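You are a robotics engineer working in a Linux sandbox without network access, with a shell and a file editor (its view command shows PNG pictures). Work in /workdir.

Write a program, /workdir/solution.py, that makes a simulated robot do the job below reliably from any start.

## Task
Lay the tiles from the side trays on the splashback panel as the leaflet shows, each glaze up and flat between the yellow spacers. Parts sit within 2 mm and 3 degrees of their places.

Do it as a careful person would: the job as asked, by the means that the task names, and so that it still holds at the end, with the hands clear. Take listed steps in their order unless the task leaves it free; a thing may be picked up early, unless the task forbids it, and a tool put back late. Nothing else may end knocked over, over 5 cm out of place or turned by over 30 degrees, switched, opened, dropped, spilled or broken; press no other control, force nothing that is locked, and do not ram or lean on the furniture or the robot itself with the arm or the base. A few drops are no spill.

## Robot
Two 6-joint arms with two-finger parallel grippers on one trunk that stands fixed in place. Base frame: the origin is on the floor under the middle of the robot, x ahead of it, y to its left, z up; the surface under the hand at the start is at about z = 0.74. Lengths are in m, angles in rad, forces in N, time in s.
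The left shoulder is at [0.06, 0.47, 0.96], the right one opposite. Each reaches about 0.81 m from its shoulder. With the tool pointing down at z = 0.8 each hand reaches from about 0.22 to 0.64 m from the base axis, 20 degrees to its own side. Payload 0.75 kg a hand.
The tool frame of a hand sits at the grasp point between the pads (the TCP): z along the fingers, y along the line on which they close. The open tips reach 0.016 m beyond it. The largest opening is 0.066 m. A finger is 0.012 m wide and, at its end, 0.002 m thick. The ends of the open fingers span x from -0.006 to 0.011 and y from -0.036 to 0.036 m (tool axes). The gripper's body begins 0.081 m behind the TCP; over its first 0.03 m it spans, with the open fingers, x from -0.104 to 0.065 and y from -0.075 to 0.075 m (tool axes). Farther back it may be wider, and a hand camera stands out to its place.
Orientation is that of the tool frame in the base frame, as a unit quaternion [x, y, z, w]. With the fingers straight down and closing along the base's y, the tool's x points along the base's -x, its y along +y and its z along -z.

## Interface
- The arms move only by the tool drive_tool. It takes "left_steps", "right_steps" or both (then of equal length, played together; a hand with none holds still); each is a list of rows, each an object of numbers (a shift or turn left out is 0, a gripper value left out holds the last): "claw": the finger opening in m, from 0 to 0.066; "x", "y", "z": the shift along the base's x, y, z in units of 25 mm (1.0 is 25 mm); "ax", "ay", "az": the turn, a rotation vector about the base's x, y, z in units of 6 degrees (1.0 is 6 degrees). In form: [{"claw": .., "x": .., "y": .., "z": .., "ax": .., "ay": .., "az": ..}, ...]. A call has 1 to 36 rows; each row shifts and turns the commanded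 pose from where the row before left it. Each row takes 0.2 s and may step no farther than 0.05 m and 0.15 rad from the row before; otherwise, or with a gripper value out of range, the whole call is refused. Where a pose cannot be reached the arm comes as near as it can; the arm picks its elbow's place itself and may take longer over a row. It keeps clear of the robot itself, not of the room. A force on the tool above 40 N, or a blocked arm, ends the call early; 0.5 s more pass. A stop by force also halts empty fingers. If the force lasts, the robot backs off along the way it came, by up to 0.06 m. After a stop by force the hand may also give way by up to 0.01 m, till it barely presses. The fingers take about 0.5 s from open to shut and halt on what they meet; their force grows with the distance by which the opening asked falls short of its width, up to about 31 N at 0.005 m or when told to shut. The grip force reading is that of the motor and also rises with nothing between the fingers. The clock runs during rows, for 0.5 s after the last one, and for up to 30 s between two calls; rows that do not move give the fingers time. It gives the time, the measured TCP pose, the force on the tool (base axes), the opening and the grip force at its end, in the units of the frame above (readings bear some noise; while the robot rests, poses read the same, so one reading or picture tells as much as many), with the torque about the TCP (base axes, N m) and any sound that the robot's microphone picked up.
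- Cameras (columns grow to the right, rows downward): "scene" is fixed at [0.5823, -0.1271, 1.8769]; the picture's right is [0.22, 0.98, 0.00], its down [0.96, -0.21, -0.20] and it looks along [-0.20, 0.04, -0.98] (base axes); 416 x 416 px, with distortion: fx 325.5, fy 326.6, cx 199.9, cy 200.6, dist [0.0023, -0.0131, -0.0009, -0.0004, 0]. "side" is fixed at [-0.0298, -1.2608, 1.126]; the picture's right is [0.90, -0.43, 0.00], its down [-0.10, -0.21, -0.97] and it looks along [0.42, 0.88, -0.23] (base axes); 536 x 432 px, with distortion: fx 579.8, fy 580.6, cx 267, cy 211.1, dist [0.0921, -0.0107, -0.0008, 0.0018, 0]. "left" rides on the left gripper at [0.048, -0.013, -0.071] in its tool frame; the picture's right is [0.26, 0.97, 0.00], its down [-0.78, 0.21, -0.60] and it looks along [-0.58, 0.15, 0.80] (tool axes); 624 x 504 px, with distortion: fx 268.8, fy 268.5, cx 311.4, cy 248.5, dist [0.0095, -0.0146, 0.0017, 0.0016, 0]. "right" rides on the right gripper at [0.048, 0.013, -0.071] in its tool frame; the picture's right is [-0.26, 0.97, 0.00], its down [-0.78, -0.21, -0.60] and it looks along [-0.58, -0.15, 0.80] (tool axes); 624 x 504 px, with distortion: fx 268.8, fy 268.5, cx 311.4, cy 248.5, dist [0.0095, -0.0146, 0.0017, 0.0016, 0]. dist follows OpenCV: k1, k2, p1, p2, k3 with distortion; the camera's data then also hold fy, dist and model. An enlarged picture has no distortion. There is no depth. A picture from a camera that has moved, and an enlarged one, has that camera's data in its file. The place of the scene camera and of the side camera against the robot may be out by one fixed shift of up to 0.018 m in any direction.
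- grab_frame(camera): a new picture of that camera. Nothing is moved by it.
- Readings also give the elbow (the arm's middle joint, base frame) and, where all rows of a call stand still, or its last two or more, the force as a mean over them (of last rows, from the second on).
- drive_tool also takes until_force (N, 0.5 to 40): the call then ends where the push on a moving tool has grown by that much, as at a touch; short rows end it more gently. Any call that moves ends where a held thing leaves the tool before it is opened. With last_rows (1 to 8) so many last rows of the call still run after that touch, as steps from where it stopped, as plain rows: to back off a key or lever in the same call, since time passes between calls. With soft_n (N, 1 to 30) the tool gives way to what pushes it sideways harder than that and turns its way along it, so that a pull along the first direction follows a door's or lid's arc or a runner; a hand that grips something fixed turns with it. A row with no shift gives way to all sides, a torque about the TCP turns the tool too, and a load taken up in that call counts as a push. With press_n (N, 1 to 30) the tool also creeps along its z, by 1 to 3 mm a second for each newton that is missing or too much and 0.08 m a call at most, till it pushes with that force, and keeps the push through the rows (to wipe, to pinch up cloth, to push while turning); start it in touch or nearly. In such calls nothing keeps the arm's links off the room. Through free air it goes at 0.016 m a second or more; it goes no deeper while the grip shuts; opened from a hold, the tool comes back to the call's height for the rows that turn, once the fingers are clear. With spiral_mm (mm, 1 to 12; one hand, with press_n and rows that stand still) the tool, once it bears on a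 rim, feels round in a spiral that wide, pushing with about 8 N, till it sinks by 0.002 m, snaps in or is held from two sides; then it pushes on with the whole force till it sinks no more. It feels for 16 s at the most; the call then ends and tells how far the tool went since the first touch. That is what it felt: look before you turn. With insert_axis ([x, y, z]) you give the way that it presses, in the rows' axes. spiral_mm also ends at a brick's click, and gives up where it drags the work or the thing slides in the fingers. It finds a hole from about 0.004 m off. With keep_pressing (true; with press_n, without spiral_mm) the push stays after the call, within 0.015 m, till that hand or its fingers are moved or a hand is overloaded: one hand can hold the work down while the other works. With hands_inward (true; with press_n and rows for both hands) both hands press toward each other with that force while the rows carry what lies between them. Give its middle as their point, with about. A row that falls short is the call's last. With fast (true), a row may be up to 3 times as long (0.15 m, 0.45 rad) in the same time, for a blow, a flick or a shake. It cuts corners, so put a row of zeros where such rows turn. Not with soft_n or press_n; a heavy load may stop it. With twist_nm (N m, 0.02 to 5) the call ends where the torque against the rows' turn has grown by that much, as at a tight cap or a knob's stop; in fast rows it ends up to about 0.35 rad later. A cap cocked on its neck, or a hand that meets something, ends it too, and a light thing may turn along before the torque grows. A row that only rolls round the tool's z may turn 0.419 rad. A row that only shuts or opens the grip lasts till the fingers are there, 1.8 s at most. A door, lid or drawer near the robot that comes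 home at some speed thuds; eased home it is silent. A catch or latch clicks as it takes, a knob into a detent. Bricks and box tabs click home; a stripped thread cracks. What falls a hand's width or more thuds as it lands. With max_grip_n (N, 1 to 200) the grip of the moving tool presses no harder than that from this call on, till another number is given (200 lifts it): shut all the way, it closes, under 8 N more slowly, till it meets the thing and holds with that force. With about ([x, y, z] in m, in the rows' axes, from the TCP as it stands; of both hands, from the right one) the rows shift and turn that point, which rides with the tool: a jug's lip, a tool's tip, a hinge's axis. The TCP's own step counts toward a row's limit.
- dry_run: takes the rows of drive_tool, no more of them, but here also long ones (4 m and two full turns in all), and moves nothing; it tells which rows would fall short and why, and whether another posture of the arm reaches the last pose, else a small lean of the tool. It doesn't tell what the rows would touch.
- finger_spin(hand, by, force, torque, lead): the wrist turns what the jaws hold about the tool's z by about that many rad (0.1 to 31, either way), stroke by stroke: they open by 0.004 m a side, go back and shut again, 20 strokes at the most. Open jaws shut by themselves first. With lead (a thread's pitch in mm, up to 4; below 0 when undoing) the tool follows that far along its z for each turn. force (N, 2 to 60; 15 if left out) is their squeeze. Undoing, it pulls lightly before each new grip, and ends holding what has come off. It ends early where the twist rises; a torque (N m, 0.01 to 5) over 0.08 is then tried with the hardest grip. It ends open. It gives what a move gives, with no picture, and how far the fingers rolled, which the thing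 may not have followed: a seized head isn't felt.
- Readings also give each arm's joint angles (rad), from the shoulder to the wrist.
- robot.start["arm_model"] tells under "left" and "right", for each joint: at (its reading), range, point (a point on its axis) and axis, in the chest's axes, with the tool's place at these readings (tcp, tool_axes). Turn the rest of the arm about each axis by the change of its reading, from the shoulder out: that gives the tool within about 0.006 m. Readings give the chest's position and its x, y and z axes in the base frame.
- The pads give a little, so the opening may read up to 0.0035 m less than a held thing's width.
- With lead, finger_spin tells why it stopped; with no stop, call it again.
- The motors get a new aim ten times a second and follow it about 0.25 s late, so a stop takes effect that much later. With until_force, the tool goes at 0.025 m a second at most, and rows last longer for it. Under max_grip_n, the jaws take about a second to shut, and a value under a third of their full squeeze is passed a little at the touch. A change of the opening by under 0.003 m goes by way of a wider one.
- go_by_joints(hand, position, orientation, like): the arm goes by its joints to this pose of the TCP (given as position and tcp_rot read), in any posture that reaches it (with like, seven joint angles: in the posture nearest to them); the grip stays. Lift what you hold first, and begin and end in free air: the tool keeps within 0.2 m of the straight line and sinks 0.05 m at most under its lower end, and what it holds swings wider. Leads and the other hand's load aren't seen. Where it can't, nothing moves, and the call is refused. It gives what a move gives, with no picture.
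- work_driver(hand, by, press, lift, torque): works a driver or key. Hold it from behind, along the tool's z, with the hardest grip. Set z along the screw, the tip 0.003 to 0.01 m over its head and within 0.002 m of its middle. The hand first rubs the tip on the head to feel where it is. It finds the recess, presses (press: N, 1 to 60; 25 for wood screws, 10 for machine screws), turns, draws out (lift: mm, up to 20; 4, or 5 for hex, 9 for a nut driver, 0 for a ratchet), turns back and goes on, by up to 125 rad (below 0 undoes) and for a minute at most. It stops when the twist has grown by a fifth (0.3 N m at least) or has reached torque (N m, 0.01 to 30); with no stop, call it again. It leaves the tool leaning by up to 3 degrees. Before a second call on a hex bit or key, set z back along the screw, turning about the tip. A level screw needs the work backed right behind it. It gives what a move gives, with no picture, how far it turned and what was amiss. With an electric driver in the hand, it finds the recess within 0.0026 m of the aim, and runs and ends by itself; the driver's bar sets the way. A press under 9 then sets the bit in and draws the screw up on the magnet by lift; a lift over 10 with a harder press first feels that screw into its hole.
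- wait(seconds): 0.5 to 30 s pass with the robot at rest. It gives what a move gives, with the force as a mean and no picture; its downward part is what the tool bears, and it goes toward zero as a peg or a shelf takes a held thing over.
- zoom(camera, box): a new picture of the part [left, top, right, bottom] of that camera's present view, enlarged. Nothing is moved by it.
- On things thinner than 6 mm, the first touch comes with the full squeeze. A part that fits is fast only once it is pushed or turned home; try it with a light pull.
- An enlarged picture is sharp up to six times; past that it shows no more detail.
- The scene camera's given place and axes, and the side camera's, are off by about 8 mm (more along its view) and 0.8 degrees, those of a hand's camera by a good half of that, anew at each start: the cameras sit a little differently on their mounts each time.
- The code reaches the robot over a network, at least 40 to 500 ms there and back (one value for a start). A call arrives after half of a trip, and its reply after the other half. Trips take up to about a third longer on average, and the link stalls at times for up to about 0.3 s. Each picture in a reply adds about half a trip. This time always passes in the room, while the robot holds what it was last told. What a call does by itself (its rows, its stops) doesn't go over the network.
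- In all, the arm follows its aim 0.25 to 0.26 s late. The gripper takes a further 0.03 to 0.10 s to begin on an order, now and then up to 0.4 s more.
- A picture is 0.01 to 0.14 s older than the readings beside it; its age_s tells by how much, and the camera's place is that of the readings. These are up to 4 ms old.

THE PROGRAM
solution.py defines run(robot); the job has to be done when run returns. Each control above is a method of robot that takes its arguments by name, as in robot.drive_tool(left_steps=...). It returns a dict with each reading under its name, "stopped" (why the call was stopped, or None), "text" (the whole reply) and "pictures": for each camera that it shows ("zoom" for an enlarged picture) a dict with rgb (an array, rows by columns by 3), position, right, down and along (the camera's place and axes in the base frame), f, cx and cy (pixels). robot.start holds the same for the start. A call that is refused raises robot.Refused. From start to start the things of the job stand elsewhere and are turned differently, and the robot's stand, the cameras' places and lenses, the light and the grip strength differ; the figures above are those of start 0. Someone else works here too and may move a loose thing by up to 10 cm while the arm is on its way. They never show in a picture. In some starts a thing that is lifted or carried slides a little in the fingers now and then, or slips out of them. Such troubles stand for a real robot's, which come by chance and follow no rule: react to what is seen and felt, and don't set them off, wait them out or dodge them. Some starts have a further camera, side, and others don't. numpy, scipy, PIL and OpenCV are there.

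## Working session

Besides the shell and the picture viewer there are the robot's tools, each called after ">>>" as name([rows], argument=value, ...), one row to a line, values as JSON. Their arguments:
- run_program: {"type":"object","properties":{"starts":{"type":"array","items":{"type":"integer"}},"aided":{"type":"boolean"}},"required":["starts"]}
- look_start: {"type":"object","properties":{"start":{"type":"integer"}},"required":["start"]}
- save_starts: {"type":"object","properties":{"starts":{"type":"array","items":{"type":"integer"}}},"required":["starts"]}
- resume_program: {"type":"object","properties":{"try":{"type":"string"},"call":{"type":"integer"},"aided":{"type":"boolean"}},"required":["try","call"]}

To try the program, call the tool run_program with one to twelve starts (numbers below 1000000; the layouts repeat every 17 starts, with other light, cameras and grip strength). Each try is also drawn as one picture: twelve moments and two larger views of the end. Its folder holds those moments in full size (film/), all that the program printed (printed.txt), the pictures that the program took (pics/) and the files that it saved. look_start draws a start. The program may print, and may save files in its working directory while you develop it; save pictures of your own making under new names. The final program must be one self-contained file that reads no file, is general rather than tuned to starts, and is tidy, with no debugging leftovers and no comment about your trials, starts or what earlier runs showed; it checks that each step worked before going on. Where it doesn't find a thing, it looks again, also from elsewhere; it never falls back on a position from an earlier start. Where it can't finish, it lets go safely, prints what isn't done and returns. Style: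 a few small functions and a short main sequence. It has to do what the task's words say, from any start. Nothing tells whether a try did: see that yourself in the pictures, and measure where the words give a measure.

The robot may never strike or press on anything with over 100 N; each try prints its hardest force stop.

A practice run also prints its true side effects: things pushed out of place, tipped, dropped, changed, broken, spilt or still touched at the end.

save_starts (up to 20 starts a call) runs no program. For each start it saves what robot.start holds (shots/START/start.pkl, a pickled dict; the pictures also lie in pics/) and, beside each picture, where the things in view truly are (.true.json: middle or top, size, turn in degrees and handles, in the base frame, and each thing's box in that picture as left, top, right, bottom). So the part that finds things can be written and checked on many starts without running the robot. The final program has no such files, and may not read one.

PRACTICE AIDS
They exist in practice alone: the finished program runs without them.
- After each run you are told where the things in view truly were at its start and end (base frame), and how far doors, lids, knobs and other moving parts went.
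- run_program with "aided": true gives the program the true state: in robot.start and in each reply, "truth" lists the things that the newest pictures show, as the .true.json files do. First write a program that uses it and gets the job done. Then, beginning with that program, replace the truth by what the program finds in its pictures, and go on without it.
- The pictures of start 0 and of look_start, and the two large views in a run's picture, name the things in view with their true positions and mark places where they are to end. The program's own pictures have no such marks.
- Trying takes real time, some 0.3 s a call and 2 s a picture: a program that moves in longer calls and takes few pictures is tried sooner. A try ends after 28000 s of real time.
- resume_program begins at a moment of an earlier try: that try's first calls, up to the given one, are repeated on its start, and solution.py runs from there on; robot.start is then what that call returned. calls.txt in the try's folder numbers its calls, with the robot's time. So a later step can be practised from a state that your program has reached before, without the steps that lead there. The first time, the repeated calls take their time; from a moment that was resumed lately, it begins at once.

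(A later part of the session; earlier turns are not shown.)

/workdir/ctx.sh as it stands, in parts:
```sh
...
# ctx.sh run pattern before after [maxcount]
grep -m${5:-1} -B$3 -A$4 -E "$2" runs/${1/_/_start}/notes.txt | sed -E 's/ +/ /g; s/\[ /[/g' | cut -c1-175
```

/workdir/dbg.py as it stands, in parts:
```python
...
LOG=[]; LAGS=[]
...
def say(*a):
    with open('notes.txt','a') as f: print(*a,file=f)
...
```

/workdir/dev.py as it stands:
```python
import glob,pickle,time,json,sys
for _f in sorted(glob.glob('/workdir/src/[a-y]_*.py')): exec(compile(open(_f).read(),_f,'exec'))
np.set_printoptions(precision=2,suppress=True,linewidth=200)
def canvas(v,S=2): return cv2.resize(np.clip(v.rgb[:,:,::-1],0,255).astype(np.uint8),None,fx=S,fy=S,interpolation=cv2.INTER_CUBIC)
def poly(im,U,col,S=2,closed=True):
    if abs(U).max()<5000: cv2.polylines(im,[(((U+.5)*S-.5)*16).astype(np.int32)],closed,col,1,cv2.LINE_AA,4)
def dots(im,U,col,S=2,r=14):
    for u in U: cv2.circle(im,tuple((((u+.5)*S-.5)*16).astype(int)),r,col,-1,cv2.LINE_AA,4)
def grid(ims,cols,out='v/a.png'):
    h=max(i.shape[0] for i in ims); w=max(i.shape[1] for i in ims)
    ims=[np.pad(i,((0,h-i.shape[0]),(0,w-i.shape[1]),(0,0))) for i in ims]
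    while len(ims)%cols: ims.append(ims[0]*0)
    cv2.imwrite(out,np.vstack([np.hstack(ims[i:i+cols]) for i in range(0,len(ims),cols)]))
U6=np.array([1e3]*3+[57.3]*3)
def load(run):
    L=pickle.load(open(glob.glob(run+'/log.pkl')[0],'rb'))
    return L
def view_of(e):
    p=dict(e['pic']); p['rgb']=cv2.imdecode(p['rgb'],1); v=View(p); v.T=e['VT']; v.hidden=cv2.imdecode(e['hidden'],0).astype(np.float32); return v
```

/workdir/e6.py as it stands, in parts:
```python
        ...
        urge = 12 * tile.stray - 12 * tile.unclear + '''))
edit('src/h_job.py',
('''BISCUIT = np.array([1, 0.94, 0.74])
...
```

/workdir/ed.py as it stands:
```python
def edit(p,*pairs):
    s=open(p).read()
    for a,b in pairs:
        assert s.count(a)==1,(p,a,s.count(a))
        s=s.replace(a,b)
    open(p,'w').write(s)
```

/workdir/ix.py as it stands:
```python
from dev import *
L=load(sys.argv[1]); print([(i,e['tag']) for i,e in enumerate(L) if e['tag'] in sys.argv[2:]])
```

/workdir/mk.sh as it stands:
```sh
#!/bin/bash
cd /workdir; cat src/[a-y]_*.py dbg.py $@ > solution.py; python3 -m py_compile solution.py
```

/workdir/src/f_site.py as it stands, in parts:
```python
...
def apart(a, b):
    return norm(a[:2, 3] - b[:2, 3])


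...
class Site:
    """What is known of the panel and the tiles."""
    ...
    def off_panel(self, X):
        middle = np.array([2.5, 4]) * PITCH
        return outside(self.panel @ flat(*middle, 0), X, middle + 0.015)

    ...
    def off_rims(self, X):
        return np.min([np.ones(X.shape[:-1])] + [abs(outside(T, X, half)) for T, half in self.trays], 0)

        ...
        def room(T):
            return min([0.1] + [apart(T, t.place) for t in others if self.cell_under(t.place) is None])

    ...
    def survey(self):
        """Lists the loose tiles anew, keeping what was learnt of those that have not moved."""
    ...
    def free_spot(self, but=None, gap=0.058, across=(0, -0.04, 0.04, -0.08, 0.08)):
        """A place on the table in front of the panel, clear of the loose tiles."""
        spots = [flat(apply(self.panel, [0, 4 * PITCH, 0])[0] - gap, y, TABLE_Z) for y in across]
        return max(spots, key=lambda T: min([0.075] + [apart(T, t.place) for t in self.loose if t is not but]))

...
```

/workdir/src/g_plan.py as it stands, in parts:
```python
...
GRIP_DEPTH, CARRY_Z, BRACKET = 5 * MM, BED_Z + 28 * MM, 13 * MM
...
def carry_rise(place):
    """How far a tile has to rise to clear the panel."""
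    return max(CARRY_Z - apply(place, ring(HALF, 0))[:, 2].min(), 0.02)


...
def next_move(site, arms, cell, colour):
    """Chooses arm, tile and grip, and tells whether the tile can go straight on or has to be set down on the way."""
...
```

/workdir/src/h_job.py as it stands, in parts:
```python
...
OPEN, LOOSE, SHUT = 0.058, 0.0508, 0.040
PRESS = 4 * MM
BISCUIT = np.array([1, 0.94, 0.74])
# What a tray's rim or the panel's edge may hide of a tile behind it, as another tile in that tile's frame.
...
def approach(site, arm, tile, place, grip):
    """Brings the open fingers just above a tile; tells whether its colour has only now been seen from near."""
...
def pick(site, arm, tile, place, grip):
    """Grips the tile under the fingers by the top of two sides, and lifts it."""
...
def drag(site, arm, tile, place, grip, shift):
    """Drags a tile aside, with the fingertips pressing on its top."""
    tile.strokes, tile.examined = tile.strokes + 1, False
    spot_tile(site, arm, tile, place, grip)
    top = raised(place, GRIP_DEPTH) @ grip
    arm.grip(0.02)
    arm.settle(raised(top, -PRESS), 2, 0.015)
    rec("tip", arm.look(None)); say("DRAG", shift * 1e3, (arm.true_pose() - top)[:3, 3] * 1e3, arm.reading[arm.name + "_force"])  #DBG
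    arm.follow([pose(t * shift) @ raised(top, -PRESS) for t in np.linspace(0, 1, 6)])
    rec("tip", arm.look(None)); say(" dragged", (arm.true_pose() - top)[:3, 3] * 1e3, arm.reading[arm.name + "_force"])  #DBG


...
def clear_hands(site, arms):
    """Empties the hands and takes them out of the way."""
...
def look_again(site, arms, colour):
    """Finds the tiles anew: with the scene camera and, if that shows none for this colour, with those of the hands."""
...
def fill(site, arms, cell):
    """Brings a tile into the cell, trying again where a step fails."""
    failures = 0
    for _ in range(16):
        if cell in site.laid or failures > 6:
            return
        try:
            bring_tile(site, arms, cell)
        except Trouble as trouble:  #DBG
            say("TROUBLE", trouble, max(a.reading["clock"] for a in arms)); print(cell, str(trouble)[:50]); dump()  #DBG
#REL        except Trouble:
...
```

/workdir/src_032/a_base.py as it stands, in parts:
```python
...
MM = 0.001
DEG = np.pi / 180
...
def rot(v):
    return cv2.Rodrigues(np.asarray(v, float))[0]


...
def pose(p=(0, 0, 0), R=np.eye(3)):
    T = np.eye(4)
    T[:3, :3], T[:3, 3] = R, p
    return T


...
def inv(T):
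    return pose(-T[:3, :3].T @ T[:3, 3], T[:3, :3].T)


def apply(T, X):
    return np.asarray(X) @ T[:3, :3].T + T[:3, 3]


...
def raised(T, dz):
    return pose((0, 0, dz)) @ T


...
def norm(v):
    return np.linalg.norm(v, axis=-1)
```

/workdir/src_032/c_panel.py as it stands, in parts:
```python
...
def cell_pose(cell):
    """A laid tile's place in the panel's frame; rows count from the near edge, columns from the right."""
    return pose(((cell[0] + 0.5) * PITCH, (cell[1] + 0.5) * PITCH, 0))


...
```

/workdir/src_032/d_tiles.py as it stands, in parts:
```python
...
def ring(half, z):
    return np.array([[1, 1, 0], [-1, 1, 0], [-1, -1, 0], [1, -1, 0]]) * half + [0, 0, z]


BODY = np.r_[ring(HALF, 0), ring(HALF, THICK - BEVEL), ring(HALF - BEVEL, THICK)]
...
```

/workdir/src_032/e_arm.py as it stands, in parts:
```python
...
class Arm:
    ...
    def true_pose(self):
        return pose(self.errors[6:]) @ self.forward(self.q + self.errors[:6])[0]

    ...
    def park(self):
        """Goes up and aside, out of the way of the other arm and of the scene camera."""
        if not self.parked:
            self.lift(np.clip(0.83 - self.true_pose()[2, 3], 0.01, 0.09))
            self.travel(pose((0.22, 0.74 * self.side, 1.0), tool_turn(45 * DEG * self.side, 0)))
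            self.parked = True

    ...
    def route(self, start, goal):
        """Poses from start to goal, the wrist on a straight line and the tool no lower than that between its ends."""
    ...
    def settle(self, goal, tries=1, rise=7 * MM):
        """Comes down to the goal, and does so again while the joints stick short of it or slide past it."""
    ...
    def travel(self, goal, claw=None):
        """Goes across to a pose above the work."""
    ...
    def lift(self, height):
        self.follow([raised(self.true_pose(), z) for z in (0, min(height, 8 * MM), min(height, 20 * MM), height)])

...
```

```bash
cd /workdir && for s in 101 99 100; do echo == $s; grep -E "SAB|DRAG|dragged|survey|TROUBLE|sab|FORCE" runs/034_start$s/notes.txt | sed -E 's/ +/ /g' | cut -c1-150; done; python3 ix.py runs/034_start99 tip
```

```text
== 101
survey 18 whi(0.70 1.04 1.05) blu(0.68 0.69 2.35) whi(0.68 1.03 1.01) blu(0.67 0.73 2.11) bla(0.67 0.39 0.98) whi(0.66 1.01 0.97) whi(0.65 1.01 0.99) 
SAB press 0.004 from [ 465. -435.5] to [ 428.34 -452.2 ]
DRAG [-36.66 -16.7 0. ] [ 0.17 0.11 -0.74] [-6.5, 0.1, 18.0]
 dragged [-32.74 -15.25 0.36] [9.8, 2.7, -7.8]
survey 18 unshown []
SAB press 0.002 from [ 507.5 -295. ] to [ 499.39 -266.79]
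DRAG [-8.11 28.21 0. ] [-0.59 0.36 -0.33] [-2.8, -1.1, 11.6]
 dragged [-0.13 14.11 -0.13] [-5.1, -8.5, 11.3]
survey 18 whi*0.508,-0.285(0.70 1.04 1.05) unshown []
SAB press 0.004 from [474.5 395. ] to [441.05 411.76]
DRAG [-33.45 16.76 0. ] [ 0.3 0.41 -1.21] [-3.6, 0.1, 14.7]
 dragged [-29.32 15.88 0.24] [10.0, -1.7, -6.6]
survey 18 whi*0.508,-0.285(0.70 1.04 1.05) unshown []
SAB press 0.002 from [491. 328.] to [475.77 294.56]
DRAG [-15.23 -33.44 0. ] [-1.25 0.33 -1.21] [-3.6, 1.4, 9.6]
 dragged [-11.46 -24.96 -1.31] [-4.6, 5.7, 7.6]
survey 18 whi*0.508,-0.285(0.70 1.04 1.05) bla*0.482,0.305(0.58 0.36 0.99) unshown []
survey 14 bla*0.482,0.305(0.58 0.36 1.02) unshown []
== 99
survey 18 whi(0.69 1.01 0.99) whi(0.66 1.02 0.99) blu(0.66 0.59 2.33) whi(0.64 0.99 0.99) bla(0.64 0.45 1.02) whi(0.64 1.02 0.99) bla(0.63 0.49 1.02) 
SAB press 0.002 from [ 363.5 -485.5] to [ 333.31 -505.28]
DRAG [-30.19 -19.78 0. ] [ 0.45 0.89 -0.2 ] [-1.2, -1.8, 13.4]
 dragged [-26.33 -21.54 2.04] [7.4, -2.9, -6.3]
survey 18 unshown []
SAB press 0.004 from [ 384. -345.5] to [ 363.39 -315.35]
DRAG [-20.61 30.15 0. ] [ 0.65 -0.47 -1.27] [-5.5, -1.0, 23.0]
 dragged [-16.31 31.67 0.17] [7.4, 2.8, -5.6]
survey 18 unshown []
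SAB press 0.004 from [380. 344.] to [349.38 366.67]
DRAG [-30.62 22.67 0. ] [ 0.26 -0.93 -0.89] [-3.9, -0.8, 19.9]
 dragged [-26.98 20.21 0.19] [7.7, -4.2, -6.2]
survey 18 unshown []
SAB press 0.002 from [389. 274.] to [369.87 237.27]
DRAG [-19.13 -36.73 0. ] [ 1.23 -0.66 -0.39] [-2.6, 0.4, 14.3]
 dragged [-10.19 -27.15 -0.36] [-1.7, 11.3, 12.2]
survey 18 bla*0.382,0.259(0.64 0.45 1.03) unshown []
survey 14 unshown []
== 100
survey 18 whi(0.67 1.05 0.98) whi(0.67 1.04 0.98) whi(0.64 1.05 0.98) bla(0.63 0.46 1.00) whi(0.63 1.00 0.98) whi(0.62 1.04 0.98) whi(0.62 0.99 0.98) 
SAB press 0.006 from [ 507. -423.5] to [ 477.99 -445.11]
DRAG [-29.01 -21.61 0. ] [-0.34 0.23 -1.77] [-6.2, -1.4, 19.2]
 dragged [-23.57 -17.78 -0.96] [10.1, 2.1, -4.3]
survey 18 whi*0.490,-0.439(0.63 1.01 0.98) unshown []
SAB press 0.006 from [ 520.5 -282.5] to [ 498.13 -253.54]
DRAG [-22.37 28.96 0. ] [ 1.06 -0.87 -1.75] [-11.4, -5.5, 24.5]
 dragged [-14.81 24.8 -0.42] [11.5, 3.7, -3.7]
survey 18 whi*0.507,-0.258(0.67 1.07 0.98) whi*0.490,-0.439(0.63 1.02 0.97) unshown []
SAB press 0.006 from [384.5 386. ] to [350.9 404. ]
DRAG [-33.6 18. 0. ] [ 1.84 0.28 -1.9 ] [-7.1, 0.5, 20.2]
 dragged [-26.21 13.58 -0.06] [9.5, -4.1, -3.3]
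survey 18 whi*0.507,-0.258(0.67 1.06 0.99) whi*0.364,0.398(0.67 1.04 1.09) whi*0.490,-0.439(0.63 1.02 0.98) unshown []
SAB press 0.002 from [411.5 323. ] to [394.16 291.3 ]
DRAG [-17.34 -31.7 0. ] [ 0.58 -0.15 -0.9 ] [0.6, -0.1, 7.8]
 dragged [-12.31 -23.67 -1.33] [-4.5, 9.5, 9.1]
survey 18 whi*0.507,-0.258(0.67 1.06 0.99) whi*0.364,0.398(0.66 1.04 1.09) whi*0.490,-0.439(0.63 1.01 0.98) bla*0.400,0.300(0.51 0.53 0.99) unshown []
FORCE STOP stopped in row 3 (right hand): the force on the tool passed its limit at 40 N (the readings are from after the stop); the commanded pose is
survey 14 whi*0.507,-0.258(0.67 1.09 0.98) whi*0.362,0.399(0.67 1.06 1.08) whi*0.490,-0.439(0.63 1.04 0.97) bla*0.400,0.300(0.51 0.54 0.97) unshown []
[(7, 'tip'), (8, 'tip'), (16, 'tip'), (17, 'tip'), (25, 'tip'), (26, 'tip'), (34, 'tip'), (35, 'tip')]
```

```bash
cd /workdir && cat > e7.py <<'E'
from ed import edit
edit('src/h_job.py',
('''PRESS = 4 * MM
''',''),
('''    top = raised(place, GRIP_DEPTH) @ grip
    arm.grip(0.02)
    arm.settle(raised(top, -PRESS), 2, 0.015)
''','''    top = raised(place, GRIP_DEPTH) @ grip
    arm.grip(0.02)
    arm.settle(raised(top, -3 * MM), rise=0.015)
'''),
('''raised(top, -PRESS) for t''','''raised(top, -7 * MM) for t'''))
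E
python3 e7.py; cat > sab6.py <<'E'

# dev only: drops tiles on their way, near rims and the panel's edge, and recovers them
_tiles_for = Site.tiles_for
GIVEN_UP = []
def only_strays(self, colour):
    tiles = _tiles_for(self, colour)
    tiles = [t for t in tiles if all(apart(t.place, g) > 0.02 for g in GIVEN_UP)] or tiles
    return [t for t in tiles if t.stray] or tiles
Site.tiles_for = only_strays
def drop_one(site, arms, cell, dice):
    arm, tile, place, grip, direct = next_move(site, arms, cell, site.colours[cell])
    if tile.stray: return None
    for other in arms:
        if other is not arm: other.park()
    approach(site, arm, tile, place, grip); pick(site, arm, tile, place, grip)
    goal = site.panel @ cell_pose(cell) if direct else site.free_spot()
    g = inv(arm.mount @ arm.held)
    path = arm.route(arm.true_pose(), raised(goal @ g, carry_rise(goal)))
    mode = dice.choice(["rim", "rim", "edge", "edge", "any", "corner"])
    for _ in range(400):
        i = dice.integers(len(path) - 1) if len(path) > 1 else 0
        T = path[i] @ inv(g)
        T = pose(np.r_[dice.normal(0, .02, 2), dice.uniform(0, .008)]) @ T @ pose(R=rot(dice.normal(0, 1, 3) * [5 * DEG, 10 * DEG, 10 * DEG]))
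        if mode == "corner":
            tray, half = min(site.trays, key=lambda t: apart(t[0], place))
            c = min(apply(tray, ring(1, 0) * [*(half - .028), 0]), key=lambda c: norm(c - place[:3, 3]))
            T = pose(c - place[:3, 3] + np.r_[dice.normal(0, .002, 2), 0.02]) @ place
            if _ > 30: mode = "rim"
        X = T[:3, 3]
        ok = {"rim": site.off_rims(X) < .034, "edge": -.01 < site.off_panel(X) < .04}.get(mode, True)
        low = apply(T, BODY)[:, 2].min()
        if ok and arm.room(T @ g) > 0 and (low > .778 or mode == "corner"): break
    arm.travel(T @ g); arm.grip(0.064); arm.lift(0.03)
    say("DROPPED", mode, X * 1e3)
    return mode, X
def lay_all(site, arms):
    dice = np.random.default_rng(int(site.panel[0, 3] * 1e6) + SEED)
    out = []
    for cell in list(site.colours):
        site.patience = 100
        if cell in site.laid: continue
        try:
            r = drop_one(site, arms, cell, dice)
        except Trouble as t:
            say("sab trouble", t); r = "own", np.zeros(3)
        n0 = len(LOG)
        if r: look_again(site, arms, site.colours[cell])
        fill(site, arms, cell)
        used = 100 - site.patience
        say("RESULT", cell, r and r[0], used, cell in site.laid, "log", n0, len(LOG))
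        out.append("%s%d%s" % (r[0][0] if r else "-", used, "" if cell in site.laid else "FAIL"))
        if cell not in site.laid: GIVEN_UP.extend(t.place for t in site.loose if t.stray and (t.failed or t.unclear))
        if used == 0:
            for e in LOG[n0:]: e["pic"] = e["hidden"] = None
    clear_hands(site, arms); site.survey()
    print(" ".join(out))
SEED = 0
E
sed -i 's/; print(cell, str(trouble)\[:50\]); dump()  #DBG/  #DBG/' src/h_job.py; grep -n "TROUBLE" src/h_job.py; ./mk.sh sab6.py; cp -r src src_035
```

```text
390:            say("TROUBLE", trouble, max(a.reading["clock"] for a in arms))  #DBG
```

>>> run_program(starts=[99,100,101,96,97,98,102,103,104,105,109,92])

```text
start 99: the program ran to its end; ended at 2040 s after 998 calls; force stops 0; side effects: none; picture: runs/035_start99/film.png
truly, at the start (base frame, m): small black tile middle [0.532, 0.296, 0.749], turned -80.0 degrees; small black tile middle [0.464, 0.273, 0.749], turned -11.0 degrees; small black tile middle [0.389, 0.274, 0.749], turned -81.0 degrees; small blue tile middle [0.52, 0.367, 0.749], turned -84.0 degrees; small blue tile middle [0.449, 0.356, 0.749], turned -82.0 degrees; small blue tile middle [0.38, 0.345, 0.749], turned -80.0 degrees; small white tile middle [0.581, -0.523, 0.749], turned -99.0 degrees; small white tile middle [0.509, -0.512, 0.749], turned -99.0 degrees; small white tile middle [0.439, -0.503, 0.749], turned -100.0 degrees; small white tile middle [0.368, -0.492, 0.749], turned -101.0 degrees; small white tile middle [0.59, -0.451, 0.749], turned -95.0 degrees; small white tile middle [0.518, -0.441, 0.749], turned -99.0 degrees; small white tile middle [0.449, -0.431, 0.749], turned -96.0 degrees; small white tile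 middle [0.378, -0.421, 0.749], turned -100.0 degrees; small white tile middle [0.6, -0.382, 0.749], turned -97.0 degrees; small white tile middle [0.529, -0.372, 0.749], turned -97.0 degrees
truly, at the end (base frame, m): small black tile middle [0.496, -0.034, 0.766], turned -90.0 degrees; small black tile middle [0.496, -0.241, 0.766], turned -90.0 degrees; small black tile middle [0.495, -0.137, 0.766], turned 0.0 degrees; small blue tile middle [0.495, 0.018, 0.766], turned -90.0 degrees; small blue tile middle [0.495, -0.085, 0.766], turned -90.0 degrees; small blue tile middle [0.495, -0.188, 0.766], turned -90.0 degrees; small white tile middle [0.547, -0.085, 0.766], turned 180.0 degrees; small white tile middle [0.547, -0.189, 0.766], turned -90.0 degrees; small white tile middle [0.445, -0.085, 0.766], turned -90.0 degrees; small white tile middle [0.444, -0.189, 0.766], turned -90.0 degrees; small white tile middle [0.547, -0.034, 0.766], turned 0.0 degrees; small white tile middle [0.547, -0.137, 0.766], turned -90.0 degrees; small white tile middle [0.444, 0.018, 0.766], turned -90.0 degrees; small white tile middle [0.444, -0.137, 0.766], turned -90.0 degrees; small white tile middle [0.547, 0.018, 0.766], turned -90.0 degrees; small white tile middle [0.533, -0.297, 0.758], turned -98.0 degrees
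o1 o0 r0 r1 a0 r0 c2 -1 e0 r0 r0 e0 c0 r0 -0 e0 r0 -7FAIL
Not done: the white tile of row 0, column 0.
laid 17

start 100: the program ran to its end; ended at 1709 s after 937 calls; force stops 2, the hardest at 40 N; side effects: none; picture: runs/035_start100/film.png
truly, at the start (base frame, m): small black tile middle [0.535, 0.385, 0.749], turned -65.0 degrees; small black tile middle [0.468, 0.356, 0.749], turned -66.0 degrees; small black tile middle [0.402, 0.327, 0.749], turned -67.0 degrees; small blue tile middle [0.505, 0.45, 0.749], turned -69.0 degrees; small blue tile middle [0.439, 0.421, 0.749], turned -67.0 degrees; small blue tile middle [0.375, 0.392, 0.749], turned -65.0 degrees; small white tile middle [0.721, -0.439, 0.749], turned -95.0 degrees; small white tile middle [0.648, -0.433, 0.749], turned -95.0 degrees; small white tile middle [0.578, -0.428, 0.749], turned -97.0 degrees; small white tile middle [0.506, -0.421, 0.749], turned -98.0 degrees; small white tile middle [0.725, -0.367, 0.749], turned -92.0 degrees; small white tile middle [0.653, -0.361, 0.749], turned -96.0 degrees; small white tile middle [0.584, -0.356, 0.749], turned -93.0 degrees; small white tile middle [0.512, -0.35, 0.749], turned -97.0 degrees; small white tile middle [0.731, -0.297, 0.749], turned -94.0 degrees; small white tile middle [0.66, -0.291, 0.749], turned -94.0 degrees
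truly, at the end (base frame, m): small black tile middle [0.495, -0.037, 0.766], turned -90.0 degrees; small black tile middle [0.495, 0.065, 0.766], turned -90.0 degrees; small black tile middle [0.495, -0.141, 0.766], turned -90.0 degrees; small blue tile middle [0.496, 0.117, 0.766], turned 0.0 degrees; small blue tile middle [0.496, 0.014, 0.766], turned 180.0 degrees; small blue tile middle [0.495, -0.088, 0.766], turned -90.0 degrees; small white tile middle [0.547, 0.065, 0.766], turned -90.0 degrees; small white tile middle [0.444, 0.014, 0.766], turned -180.0 degrees; small white tile middle [0.444, 0.065, 0.766], turned -90.0 degrees; small white tile middle [0.444, -0.141, 0.766], turned -90.0 degrees; small white tile middle [0.547, -0.036, 0.766], turned -180.0 degrees; small white tile middle [0.547, -0.14, 0.766], turned -90.0 degrees; small white tile middle [0.444, -0.037, 0.766], turned -180.0 degrees; small white tile middle [0.444, 0.118, 0.766], turned -89.0 degrees; small white tile middle [0.547, 0.014, 0.766], turned -90.0 degrees; small white tile middle [0.546, 0.118, 0.766], turned -180.0 degrees
c0 e1 r0 r0 -0 r0 -0 e0 a0 -0 r0 o0 r1 a1 r0 r0 -0 e0
laid 18

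start 101: the program ran to its end; ended at 2001 s after 1061 calls; force stops 0; side effects: none; picture: runs/035_start101/film.png
truly, at the start (base frame, m): small black tile middle [0.623, 0.39, 0.749], turned -73.0 degrees; small black tile middle [0.553, 0.37, 0.749], turned -74.0 degrees; small black tile middle [0.483, 0.35, 0.749], turned -75.0 degrees; small blue tile middle [0.603, 0.458, 0.749], turned -77.0 degrees; small blue tile middle [0.533, 0.439, 0.749], turned -75.0 degrees; small blue tile middle [0.465, 0.419, 0.749], turned -73.0 degrees; small white tile middle [0.644, -0.508, 0.749], turned -125.0 degrees; small white tile middle [0.582, -0.472, 0.749], turned -111.0 degrees; small white tile middle [0.516, -0.448, 0.749], turned -113.0 degrees; small white tile middle [0.449, -0.421, 0.749], turned -114.0 degrees; small white tile middle [0.675, -0.431, 0.749], turned -108.0 degrees; small white tile middle [0.607, -0.405, 0.749], turned -112.0 degrees; small white tile middle [0.542, -0.38, 0.749], turned -109.0 degrees; small white tile middle [0.475, -0.354, 0.749], turned -113.0 degrees; small white tile middle [0.7, -0.365, 0.749], turned -110.0 degrees; small white tile middle [0.633, -0.339, 0.749], turned -110.0 degrees
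truly, at the end (base frame, m): small black tile middle [0.496, 0.065, 0.766], turned -90.0 degrees; small black tile middle [0.496, -0.037, 0.766], turned -90.0 degrees; small black tile middle [0.495, -0.141, 0.766], turned 180.0 degrees; small blue tile middle [0.495, 0.015, 0.766], turned -90.0 degrees; small blue tile middle [0.495, 0.117, 0.766], turned 180.0 degrees; small blue tile middle [0.496, -0.088, 0.766], turned -180.0 degrees; small white tile middle [0.547, -0.088, 0.766], turned 180.0 degrees; small white tile middle [0.547, -0.14, 0.766], turned -180.0 degrees; small white tile middle [0.444, 0.065, 0.766], turned -90.0 degrees; small white tile middle [0.444, -0.088, 0.766], turned -90.0 degrees; small white tile middle [0.444, -0.141, 0.766], turned -180.0 degrees; small white tile middle [0.547, -0.037, 0.766], turned -90.0 degrees; small white tile middle [0.444, 0.015, 0.766], turned -90.0 degrees; small white tile middle [0.444, 0.117, 0.766], turned 0.0 degrees; small white tile middle [0.547, 0.015, 0.766], turned 180.0 degrees; small white tile middle [0.547, 0.065, 0.766], turned 0.0 degrees
e0 e1 c2 a1 r0 e0 r0 o0 a0 e0 e0 r0 r0 r0 e0 -0 e0 -3
laid 18

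start 96: the program ran to its end; ended at 2116 s after 1201 calls; force stops 0; side effects: none; picture: runs/035_start96/film.png
truly, at the start (base frame, m): small black tile middle [0.614, 0.365, 0.749], turned -72.0 degrees; small black tile middle [0.544, 0.344, 0.749], turned -73.0 degrees; small black tile middle [0.455, 0.325, 0.749], turned -71.0 degrees; small blue tile middle [0.593, 0.433, 0.749], turned -76.0 degrees; small blue tile middle [0.524, 0.413, 0.749], turned -74.0 degrees; small blue tile middle [0.456, 0.392, 0.749], turned -73.0 degrees; small white tile middle [0.54, -0.502, 0.749], turned -109.0 degrees; small white tile middle [0.471, -0.478, 0.749], turned -110.0 degrees; small white tile middle [0.404, -0.456, 0.749], turned -111.0 degrees; small white tile middle [0.336, -0.432, 0.749], turned -112.0 degrees; small white tile middle [0.562, -0.434, 0.749], turned -106.0 degrees; small white tile middle [0.493, -0.41, 0.749], turned -110.0 degrees; small white tile middle [0.428, -0.388, 0.749], turned -107.0 degrees; small white tile middle [0.359, -0.364, 0.749], turned -111.0 degrees; small white tile middle [0.585, -0.368, 0.749], turned -108.0 degrees; small white tile middle [0.519, -0.327, 0.749], turned -106.0 degrees
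truly, at the end (base frame, m): small black tile middle [0.496, 0.016, 0.766], turned 0.0 degrees; small black tile middle [0.495, -0.087, 0.766], turned -90.0 degrees; small black tile middle [0.495, -0.191, 0.766], turned -90.0 degrees; small blue tile middle [0.495, -0.035, 0.766], turned -90.0 degrees; small blue tile middle [0.495, 0.068, 0.766], turned -90.0 degrees; small blue tile middle [0.496, -0.138, 0.766], turned -90.0 degrees; small white tile middle [0.548, -0.035, 0.766], turned 0.0 degrees; small white tile middle [0.547, -0.138, 0.766], turned -180.0 degrees; small white tile middle [0.445, -0.087, 0.766], turned -180.0 degrees; small white tile middle [0.444, -0.139, 0.766], turned 180.0 degrees; small white tile middle [0.444, 0.067, 0.766], turned -180.0 degrees; small white tile middle [0.547, 0.068, 0.766], turned -90.0 degrees; small white tile middle [0.444, 0.015, 0.766], turned 0.0 degrees; small white tile middle [0.444, -0.035, 0.766], turned -90.0 degrees; small white tile middle [0.548, 0.015, 0.766], turned -90.0 degrees; small white tile middle [0.547, -0.087, 0.766], turned 180.0 degrees
c0 r1 r0 r0 a0 -0 r0 o0 o0 c1 c0 e0 r0 e0 c0 -0 -1 o7FAIL
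Not done: the white tile of row 0, column 0.
laid 17

start 97: the program ran to its end; ended at 2003 s after 1098 calls; force stops 1, the hardest at 40 N; side effects: none; picture: runs/035_start97/film.png
truly, at the start (base frame, m): small black tile middle [0.57, 0.319, 0.749], turned -80.0 degrees; small black tile middle [0.498, 0.308, 0.749], turned -81.0 degrees; small black tile middle [0.427, 0.297, 0.749], turned -82.0 degrees; small blue tile middle [0.558, 0.389, 0.749], turned -84.0 degrees; small blue tile middle [0.487, 0.379, 0.749], turned -82.0 degrees; small blue tile middle [0.418, 0.368, 0.749], turned -81.0 degrees; small white tile middle [0.593, -0.481, 0.749], turned 176.0 degrees; small white tile middle [0.504, -0.477, 0.749], turned -81.0 degrees; small white tile middle [0.434, -0.489, 0.749], turned -83.0 degrees; small white tile middle [0.363, -0.5, 0.749], turned -84.0 degrees; small white tile middle [0.563, -0.394, 0.749], turned -78.0 degrees; small white tile middle [0.491, -0.406, 0.749], turned -82.0 degrees; small white tile middle [0.422, -0.418, 0.749], turned -79.0 degrees; small white tile middle [0.351, -0.429, 0.749], turned -83.0 degrees; small white tile middle [0.551, -0.325, 0.749], turned -80.0 degrees; small white tile middle [0.48, -0.337, 0.749], turned -80.0 degrees
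truly, at the end (base frame, m): small black tile middle [0.496, 0.015, 0.766], turned 0.0 degrees; small black tile middle [0.495, -0.088, 0.766], turned -90.0 degrees; small black tile middle [0.495, -0.19, 0.766], turned -90.0 degrees; small blue tile middle [0.496, -0.035, 0.766], turned 0.0 degrees; small blue tile middle [0.362, -0.008, 0.745], turned 179.0 degrees; small blue tile middle [0.495, 0.067, 0.766], turned -91.0 degrees; small white tile middle [0.444, -0.191, 0.766], turned -180.0 degrees; small white tile middle [0.547, -0.036, 0.766], turned -89.0 degrees; small white tile middle [0.547, -0.138, 0.766], turned -90.0 degrees; small white tile middle [0.444, 0.068, 0.766], turned 180.0 degrees; small white tile middle [0.547, 0.015, 0.766], turned -90.0 degrees; small white tile middle [0.548, -0.087, 0.766], turned 0.0 degrees; small white tile middle [0.445, -0.035, 0.766], turned -90.0 degrees; small white tile middle [0.444, -0.138, 0.766], turned 90.0 degrees; small white tile middle [0.444, 0.015, 0.766], turned 0.0 degrees; small white tile middle [0.547, 0.067, 0.766], turned 0.0 degrees
e0 e0 c3 r0 e0 r0 c0 r0 e0 -0 -4FAIL c0 -0 -0 r0 r0 r0 r0
Not done: the blue tile of row 1, column 1.
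laid 17

start 98: the program ran to its end; ended at 2076 s after 1093 calls; force stops 1, the hardest at 40 N; side effects: none; picture: runs/035_start98/film.png
truly, at the start (base frame, m): small black tile middle [0.577, 0.309, 0.749], turned -95.0 degrees; small black tile middle [0.505, 0.317, 0.749], turned -96.0 degrees; small black tile middle [0.433, 0.324, 0.749], turned -96.0 degrees; small blue tile middle [0.584, 0.38, 0.749], turned -99.0 degrees; small blue tile middle [0.512, 0.388, 0.749], turned -97.0 degrees; small blue tile middle [0.442, 0.395, 0.749], turned -95.0 degrees; small white tile middle [0.598, -0.468, 0.749], turned 149.0 degrees; small white tile middle [0.519, -0.476, 0.749], turned -76.0 degrees; small white tile middle [0.451, -0.495, 0.749], turned -77.0 degrees; small white tile middle [0.381, -0.513, 0.749], turned -78.0 degrees; small white tile middle [0.57, -0.388, 0.749], turned -72.0 degrees; small white tile middle [0.5, -0.407, 0.749], turned -76.0 degrees; small white tile middle [0.432, -0.425, 0.749], turned -73.0 degrees; small white tile middle [0.363, -0.444, 0.749], turned -77.0 degrees; small white tile middle [0.552, -0.321, 0.749], turned -74.0 degrees; small white tile middle [0.482, -0.339, 0.749], turned -74.0 degrees
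truly, at the end (base frame, m): small black tile middle [0.495, -0.191, 0.766], turned -180.0 degrees; small black tile middle [0.495, 0.015, 0.766], turned 180.0 degrees; small black tile middle [0.495, -0.087, 0.766], turned -90.0 degrees; small blue tile middle [0.496, -0.035, 0.766], turned -90.0 degrees; small blue tile middle [0.495, 0.067, 0.766], turned -180.0 degrees; small blue tile middle [0.496, -0.138, 0.766], turned -90.0 degrees; small white tile middle [0.547, 0.015, 0.766], turned 180.0 degrees; small white tile middle [0.547, -0.035, 0.766], turned 0.0 degrees; small white tile middle [0.547, -0.191, 0.766], turned -90.0 degrees; small white tile middle [0.444, -0.088, 0.766], turned 0.0 degrees; small white tile middle [0.547, -0.138, 0.766], turned 0.0 degrees; small white tile middle [0.547, 0.067, 0.766], turned -180.0 degrees; small white tile middle [0.444, -0.035, 0.766], turned 0.0 degrees; small white tile middle [0.367, -0.538, 0.749], turned -76.0 degrees; small white tile middle [0.444, 0.015, 0.766], turned -90.0 degrees; small white tile middle [0.547, -0.087, 0.766], turned -90.0 degrees
r0 r2 e0 r0 -0 e0 e2 -0 e0 r1 r0 -0 -0 r0 e0 r0 c7FAIL e0
Not done: the white tile of row 0, column 1.
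laid 17

start 102: the program ran to its end; ended at 2437 s after 1202 calls; force stops 0; side effects: none; picture: runs/035_start102/film.png
truly, at the start (base frame, m): small black tile middle [0.517, 0.326, 0.749], turned -76.0 degrees; small black tile middle [0.446, 0.31, 0.749], turned -77.0 degrees; small black tile middle [0.376, 0.293, 0.749], turned -77.0 degrees; small blue tile middle [0.5, 0.395, 0.749], turned -80.0 degrees; small blue tile middle [0.43, 0.379, 0.749], turned -78.0 degrees; small blue tile middle [0.361, 0.363, 0.749], turned -76.0 degrees; small white tile middle [0.621, -0.477, 0.749], turned -77.0 degrees; small white tile middle [0.55, -0.495, 0.749], turned -77.0 degrees; small white tile middle [0.482, -0.512, 0.749], turned -79.0 degrees; small white tile middle [0.411, -0.528, 0.749], turned -79.0 degrees; small white tile middle [0.603, -0.408, 0.749], turned -74.0 degrees; small white tile middle [0.533, -0.425, 0.749], turned -77.0 degrees; small white tile middle [0.465, -0.441, 0.749], turned -75.0 degrees; small white tile middle [0.395, -0.458, 0.749], turned -78.0 degrees; small white tile middle [0.587, -0.34, 0.749], turned -76.0 degrees; small white tile middle [0.517, -0.356, 0.749], turned -75.0 degrees
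truly, at the end (base frame, m): small black tile middle [0.495, 0.015, 0.766], turned 0.0 degrees; small black tile middle [0.496, -0.087, 0.766], turned 0.0 degrees; small black tile middle [0.376, 0.293, 0.749], turned -77.0 degrees; small blue tile middle [0.496, -0.035, 0.766], turned 90.0 degrees; small blue tile middle [0.495, 0.068, 0.766], turned -180.0 degrees; small blue tile middle [0.496, -0.138, 0.766], turned -90.0 degrees; small white tile middle [0.547, -0.035, 0.766], turned -90.0 degrees; small white tile middle [0.547, -0.086, 0.766], turned 0.0 degrees; small white tile middle [0.548, -0.189, 0.766], turned -180.0 degrees; small white tile middle [0.444, -0.088, 0.766], turned -90.0 degrees; small white tile middle [0.547, 0.015, 0.766], turned 0.0 degrees; small white tile middle [0.548, -0.138, 0.766], turned 0.0 degrees; small white tile middle [0.444, -0.035, 0.766], turned 0.0 degrees; small white tile middle [0.395, -0.458, 0.749], turned -78.0 degrees; small white tile middle [0.495, -0.191, 0.766], turned -90.0 degrees; small white tile middle [0.547, 0.067, 0.766], turned 0.0 degrees
r1 a0 r0 e0 r0 e0 e0 e0 r0 r0 r0 -7FAIL r0 c0 a0 -0 -7FAIL -7FAIL
Not done: the black tile of row 1, column 0.
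Not done: the white tile of row 0, column 1.
Not done: the white tile of row 0, column 0.
laid 15

start 103: the program ran to its end; ended at 1675 s after 897 calls; force stops 1, the hardest at 40 N; side effects: none; picture: runs/035_start103/film.png
truly, at the start (base frame, m): small black tile middle [0.49, 0.291, 0.749], turned -96.0 degrees; small black tile middle [0.417, 0.301, 0.749], turned -97.0 degrees; small black tile middle [0.346, 0.31, 0.749], turned -98.0 degrees; small blue tile middle [0.498, 0.362, 0.749], turned -100.0 degrees; small blue tile middle [0.426, 0.372, 0.749], turned -98.0 degrees; small blue tile middle [0.357, 0.381, 0.749], turned -97.0 degrees; small white tile middle [0.667, -0.528, 0.749], turned -10.0 degrees; small white tile middle [0.602, -0.511, 0.749], turned -100.0 degrees; small white tile middle [0.533, -0.5, 0.749], turned -101.0 degrees; small white tile middle [0.461, -0.488, 0.749], turned -102.0 degrees; small white tile middle [0.684, -0.451, 0.749], turned -96.0 degrees; small white tile middle [0.613, -0.44, 0.749], turned -100.0 degrees; small white tile middle [0.544, -0.429, 0.749], turned -97.0 degrees; small white tile middle [0.473, -0.417, 0.749], turned -101.0 degrees; small white tile middle [0.695, -0.382, 0.749], turned -98.0 degrees; small white tile middle [0.625, -0.37, 0.749], turned -98.0 degrees
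truly, at the end (base frame, m): small black tile middle [0.496, 0.015, 0.766], turned -90.0 degrees; small black tile middle [0.496, -0.087, 0.766], turned 180.0 degrees; small black tile middle [0.495, -0.191, 0.766], turned -180.0 degrees; small blue tile middle [0.496, -0.035, 0.766], turned 180.0 degrees; small blue tile middle [0.495, 0.068, 0.766], turned -90.0 degrees; small blue tile middle [0.496, -0.139, 0.766], turned 180.0 degrees; small white tile middle [0.548, 0.067, 0.766], turned 0.0 degrees; small white tile middle [0.444, 0.015, 0.766], turned -90.0 degrees; small white tile middle [0.444, -0.087, 0.766], turned 0.0 degrees; small white tile middle [0.443, -0.191, 0.766], turned -180.0 degrees; small white tile middle [0.547, -0.036, 0.766], turned -180.0 degrees; small white tile middle [0.547, -0.139, 0.766], turned -179.0 degrees; small white tile middle [0.547, -0.191, 0.766], turned -90.0 degrees; small white tile middle [0.444, -0.138, 0.766], turned -90.0 degrees; small white tile middle [0.548, 0.015, 0.766], turned -90.0 degrees; small white tile middle [0.547, -0.087, 0.766], turned -90.0 degrees
r0 a1 e0 c0 e0 r0 r0 r0 r0 r0 r0 o0 r0 -0 -0 e0 r0 c2
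laid 18

start 104: the program ran to its end; ended at 1738 s after 990 calls; force stops 0; side effects: none; picture: runs/035_start104/film.png
truly, at the start (base frame, m): small black tile middle [0.54, 0.361, 0.749], turned -103.0 degrees; small black tile middle [0.469, 0.379, 0.749], turned -104.0 degrees; small black tile middle [0.399, 0.397, 0.749], turned -105.0 degrees; small blue tile middle [0.556, 0.43, 0.749], turned -107.0 degrees; small blue tile middle [0.487, 0.448, 0.749], turned -105.0 degrees; small blue tile middle [0.418, 0.465, 0.749], turned -103.0 degrees; small white tile middle [0.675, -0.423, 0.749], turned -74.0 degrees; small white tile middle [0.605, -0.444, 0.749], turned -74.0 degrees; small white tile middle [0.538, -0.465, 0.749], turned -76.0 degrees; small white tile middle [0.468, -0.485, 0.749], turned -76.0 degrees; small white tile middle [0.653, -0.355, 0.749], turned -71.0 degrees; small white tile middle [0.584, -0.376, 0.749], turned -74.0 degrees; small white tile middle [0.517, -0.396, 0.749], turned -72.0 degrees; small white tile middle [0.448, -0.416, 0.749], turned -75.0 degrees; small white tile middle [0.633, -0.288, 0.749], turned -73.0 degrees; small white tile middle [0.568, -0.294, 0.749], turned 25.0 degrees
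truly, at the end (base frame, m): small black tile middle [0.495, -0.141, 0.766], turned -180.0 degrees; small black tile middle [0.496, -0.037, 0.766], turned -90.0 degrees; small black tile middle [0.495, 0.065, 0.766], turned 180.0 degrees; small blue tile middle [0.496, -0.088, 0.766], turned -90.0 degrees; small blue tile middle [0.495, 0.117, 0.766], turned 180.0 degrees; small blue tile middle [0.495, 0.014, 0.766], turned 180.0 degrees; small white tile middle [0.547, -0.037, 0.766], turned -90.0 degrees; small white tile middle [0.547, 0.117, 0.766], turned -90.0 degrees; small white tile middle [0.444, 0.014, 0.766], turned -91.0 degrees; small white tile middle [0.444, 0.065, 0.766], turned -90.0 degrees; small white tile middle [0.547, 0.065, 0.766], turned -90.0 degrees; small white tile middle [0.546, -0.141, 0.766], turned -90.0 degrees; small white tile middle [0.444, -0.037, 0.766], turned 90.0 degrees; small white tile middle [0.445, -0.088, 0.766], turned -90.0 degrees; small white tile middle [0.547, -0.088, 0.766], turned -90.0 degrees; small white tile middle [0.547, 0.014, 0.766], turned 90.0 degrees
r0 c0 o0 o0 e0 o0 -0 r0 a0 c0 e2 -0 e0 e0 e0 o0 e0 -0
laid 18

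start 105: the program ran to its end; ended at 2054 s after 1216 calls; force stops 0; side effects: none; picture: runs/035_start105/film.png
truly, at the start (base frame, m): small black tile middle [0.576, 0.302, 0.749], turned -88.0 degrees; small black tile middle [0.503, 0.301, 0.749], turned -89.0 degrees; small black tile middle [0.431, 0.299, 0.749], turned -89.0 degrees; small blue tile middle [0.574, 0.373, 0.749], turned -92.0 degrees; small blue tile middle [0.502, 0.372, 0.749], turned -90.0 degrees; small blue tile middle [0.431, 0.37, 0.749], turned -88.0 degrees; small white tile middle [0.553, -0.532, 0.749], turned -109.0 degrees; small white tile middle [0.484, -0.51, 0.749], turned -109.0 degrees; small white tile middle [0.417, -0.488, 0.749], turned -111.0 degrees; small white tile middle [0.349, -0.464, 0.749], turned -111.0 degrees; small white tile middle [0.575, -0.464, 0.749], turned -106.0 degrees; small white tile middle [0.506, -0.441, 0.749], turned -109.0 degrees; small white tile middle [0.44, -0.419, 0.749], turned -107.0 degrees; small white tile middle [0.371, -0.396, 0.749], turned -110.0 degrees; small white tile middle [0.614, -0.391, 0.749], turned 81.0 degrees; small white tile middle [0.529, -0.375, 0.749], turned -107.0 degrees
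truly, at the end (base frame, m): small black tile middle [0.495, 0.015, 0.766], turned 0.0 degrees; small black tile middle [0.495, -0.19, 0.766], turned 180.0 degrees; small black tile middle [0.495, -0.088, 0.766], turned -180.0 degrees; small blue tile middle [0.299, -0.024, 0.745], turned 113.0 degrees; small blue tile middle [0.496, -0.035, 0.766], turned -180.0 degrees; small blue tile middle [0.495, 0.068, 0.766], turned 180.0 degrees; small white tile middle [0.547, -0.087, 0.766], turned -180.0 degrees; small white tile middle [0.445, 0.015, 0.766], turned 0.0 degrees; small white tile middle [0.318, -0.478, 0.759], turned -108.0 degrees; small white tile middle [0.349, -0.464, 0.749], turned -111.0 degrees; small white tile middle [0.547, 0.068, 0.766], turned -90.0 degrees; small white tile middle [0.547, -0.138, 0.766], turned -90.0 degrees; small white tile middle [0.444, -0.036, 0.766], turned -90.0 degrees; small white tile middle [0.371, -0.396, 0.749], turned -110.0 degrees; small white tile middle [0.547, -0.035, 0.766], turned 90.0 degrees; small white tile middle [0.547, 0.015, 0.766], turned -180.0 degrees
e0 a0 o0 r0 r0 e0 a1 o0 a0 r2 -7FAIL -0 -0 r0 a0 c7FAIL o7FAIL o7FAIL
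Not done: the blue tile of row 1, column 1.
Not done: the white tile of row 0, column 2.
Not done: the white tile of row 0, column 1.
Not done: the white tile of row 0, column 0.
laid 14

start 109: the program ran to its end; ended at 1631 s after 913 calls; force stops 1, the hardest at 40 N; side effects: none; picture: runs/035_start109/film.png
truly, at the start (base frame, m): small black tile middle [0.526, 0.317, 0.749], turned -60.0 degrees; small black tile middle [0.462, 0.282, 0.749], turned -61.0 degrees; small black tile middle [0.399, 0.248, 0.749], turned -62.0 degrees; small blue tile middle [0.495, 0.396, 0.749], turned -25.0 degrees; small blue tile middle [0.433, 0.355, 0.749], turned -60.0 degrees; small blue tile middle [0.366, 0.311, 0.749], turned -61.0 degrees; small white tile middle [0.69, -0.511, 0.749], turned -70.0 degrees; small white tile middle [0.628, -0.55, 0.749], turned 152.0 degrees; small white tile middle [0.556, -0.56, 0.749], turned -72.0 degrees; small white tile middle [0.487, -0.584, 0.749], turned -73.0 degrees; small white tile middle [0.664, -0.444, 0.749], turned -67.0 degrees; small white tile middle [0.596, -0.469, 0.749], turned -71.0 degrees; small white tile middle [0.531, -0.492, 0.749], turned -68.0 degrees; small white tile middle [0.463, -0.517, 0.749], turned -72.0 degrees; small white tile middle [0.654, -0.362, 0.749], turned -155.0 degrees; small white tile middle [0.573, -0.402, 0.749], turned -69.0 degrees
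truly, at the end (base frame, m): small black tile middle [0.495, -0.034, 0.766], turned -90.0 degrees; small black tile middle [0.495, -0.138, 0.766], turned -180.0 degrees; small black tile middle [0.496, -0.241, 0.766], turned -90.0 degrees; small blue tile middle [0.496, 0.018, 0.766], turned 0.0 degrees; small blue tile middle [0.496, -0.188, 0.766], turned -90.0 degrees; small blue tile middle [0.495, -0.085, 0.766], turned -90.0 degrees; small white tile middle [0.444, 0.017, 0.766], turned 0.0 degrees; small white tile middle [0.547, -0.188, 0.766], turned 0.0 degrees; small white tile middle [0.547, -0.24, 0.766], turned -90.0 degrees; small white tile middle [0.444, -0.189, 0.766], turned -90.0 degrees; small white tile middle [0.547, 0.018, 0.766], turned 0.0 degrees; small white tile middle [0.547, -0.085, 0.766], turned -90.0 degrees; small white tile middle [0.444, -0.034, 0.766], turned 0.0 degrees; small white tile middle [0.445, -0.137, 0.766], turned 0.0 degrees; small white tile middle [0.547, -0.034, 0.766], turned -180.0 degrees; small white tile middle [0.547, -0.137, 0.766], turned 0.0 degrees
r0 e0 a0 e0 -0 r0 r0 r0 r0 -2 -1 -0 -0 e0 o2 a0 e0 e0
laid 18

start 92: the program ran to its end; ended at 1628 s after 917 calls; force stops 0; side effects: none; picture: runs/035_start92/film.png
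truly, at the start (base frame, m): small black tile middle [0.526, 0.317, 0.749], turned -60.0 degrees; small black tile middle [0.462, 0.282, 0.749], turned -61.0 degrees; small black tile middle [0.399, 0.248, 0.749], turned -62.0 degrees; small blue tile middle [0.495, 0.396, 0.749], turned -25.0 degrees; small blue tile middle [0.433, 0.355, 0.749], turned -60.0 degrees; small blue tile middle [0.366, 0.311, 0.749], turned -61.0 degrees; small white tile middle [0.69, -0.511, 0.749], turned -70.0 degrees; small white tile middle [0.628, -0.55, 0.749], turned 152.0 degrees; small white tile middle [0.556, -0.56, 0.749], turned -72.0 degrees; small white tile middle [0.487, -0.584, 0.749], turned -73.0 degrees; small white tile middle [0.664, -0.444, 0.749], turned -67.0 degrees; small white tile middle [0.596, -0.469, 0.749], turned -71.0 degrees; small white tile middle [0.531, -0.492, 0.749], turned -68.0 degrees; small white tile middle [0.463, -0.517, 0.749], turned -72.0 degrees; small white tile middle [0.654, -0.362, 0.749], turned -155.0 degrees; small white tile middle [0.573, -0.402, 0.749], turned -69.0 degrees
truly, at the end (base frame, m): small black tile middle [0.496, -0.034, 0.766], turned -180.0 degrees; small black tile middle [0.495, -0.24, 0.766], turned -90.0 degrees; small black tile middle [0.495, -0.137, 0.766], turned -90.0 degrees; small blue tile middle [0.496, 0.018, 0.766], turned 0.0 degrees; small blue tile middle [0.496, -0.086, 0.766], turned -90.0 degrees; small blue tile middle [0.496, -0.188, 0.766], turned 0.0 degrees; small white tile middle [0.547, -0.034, 0.766], turned -90.0 degrees; small white tile middle [0.548, 0.018, 0.766], turned -180.0 degrees; small white tile middle [0.547, -0.241, 0.766], turned -90.0 degrees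; small white tile middle [0.444, -0.085, 0.766], turned 0.0 degrees; small white tile middle [0.547, -0.085, 0.766], turned -90.0 degrees; small white tile middle [0.444, 0.018, 0.766], turned 0.0 degrees; small white tile middle [0.444, -0.034, 0.766], turned -90.0 degrees; small white tile middle [0.444, -0.189, 0.766], turned -180.0 degrees; small white tile middle [0.547, -0.137, 0.766], turned 180.0 degrees; small white tile middle [0.547, -0.188, 0.766], turned 0.0 degrees
c0 r0 r0 e1 e0 a0 e0 e0 r1 e1 c0 -0 -0 -0 r0 e0 e0 r0
laid 18
```

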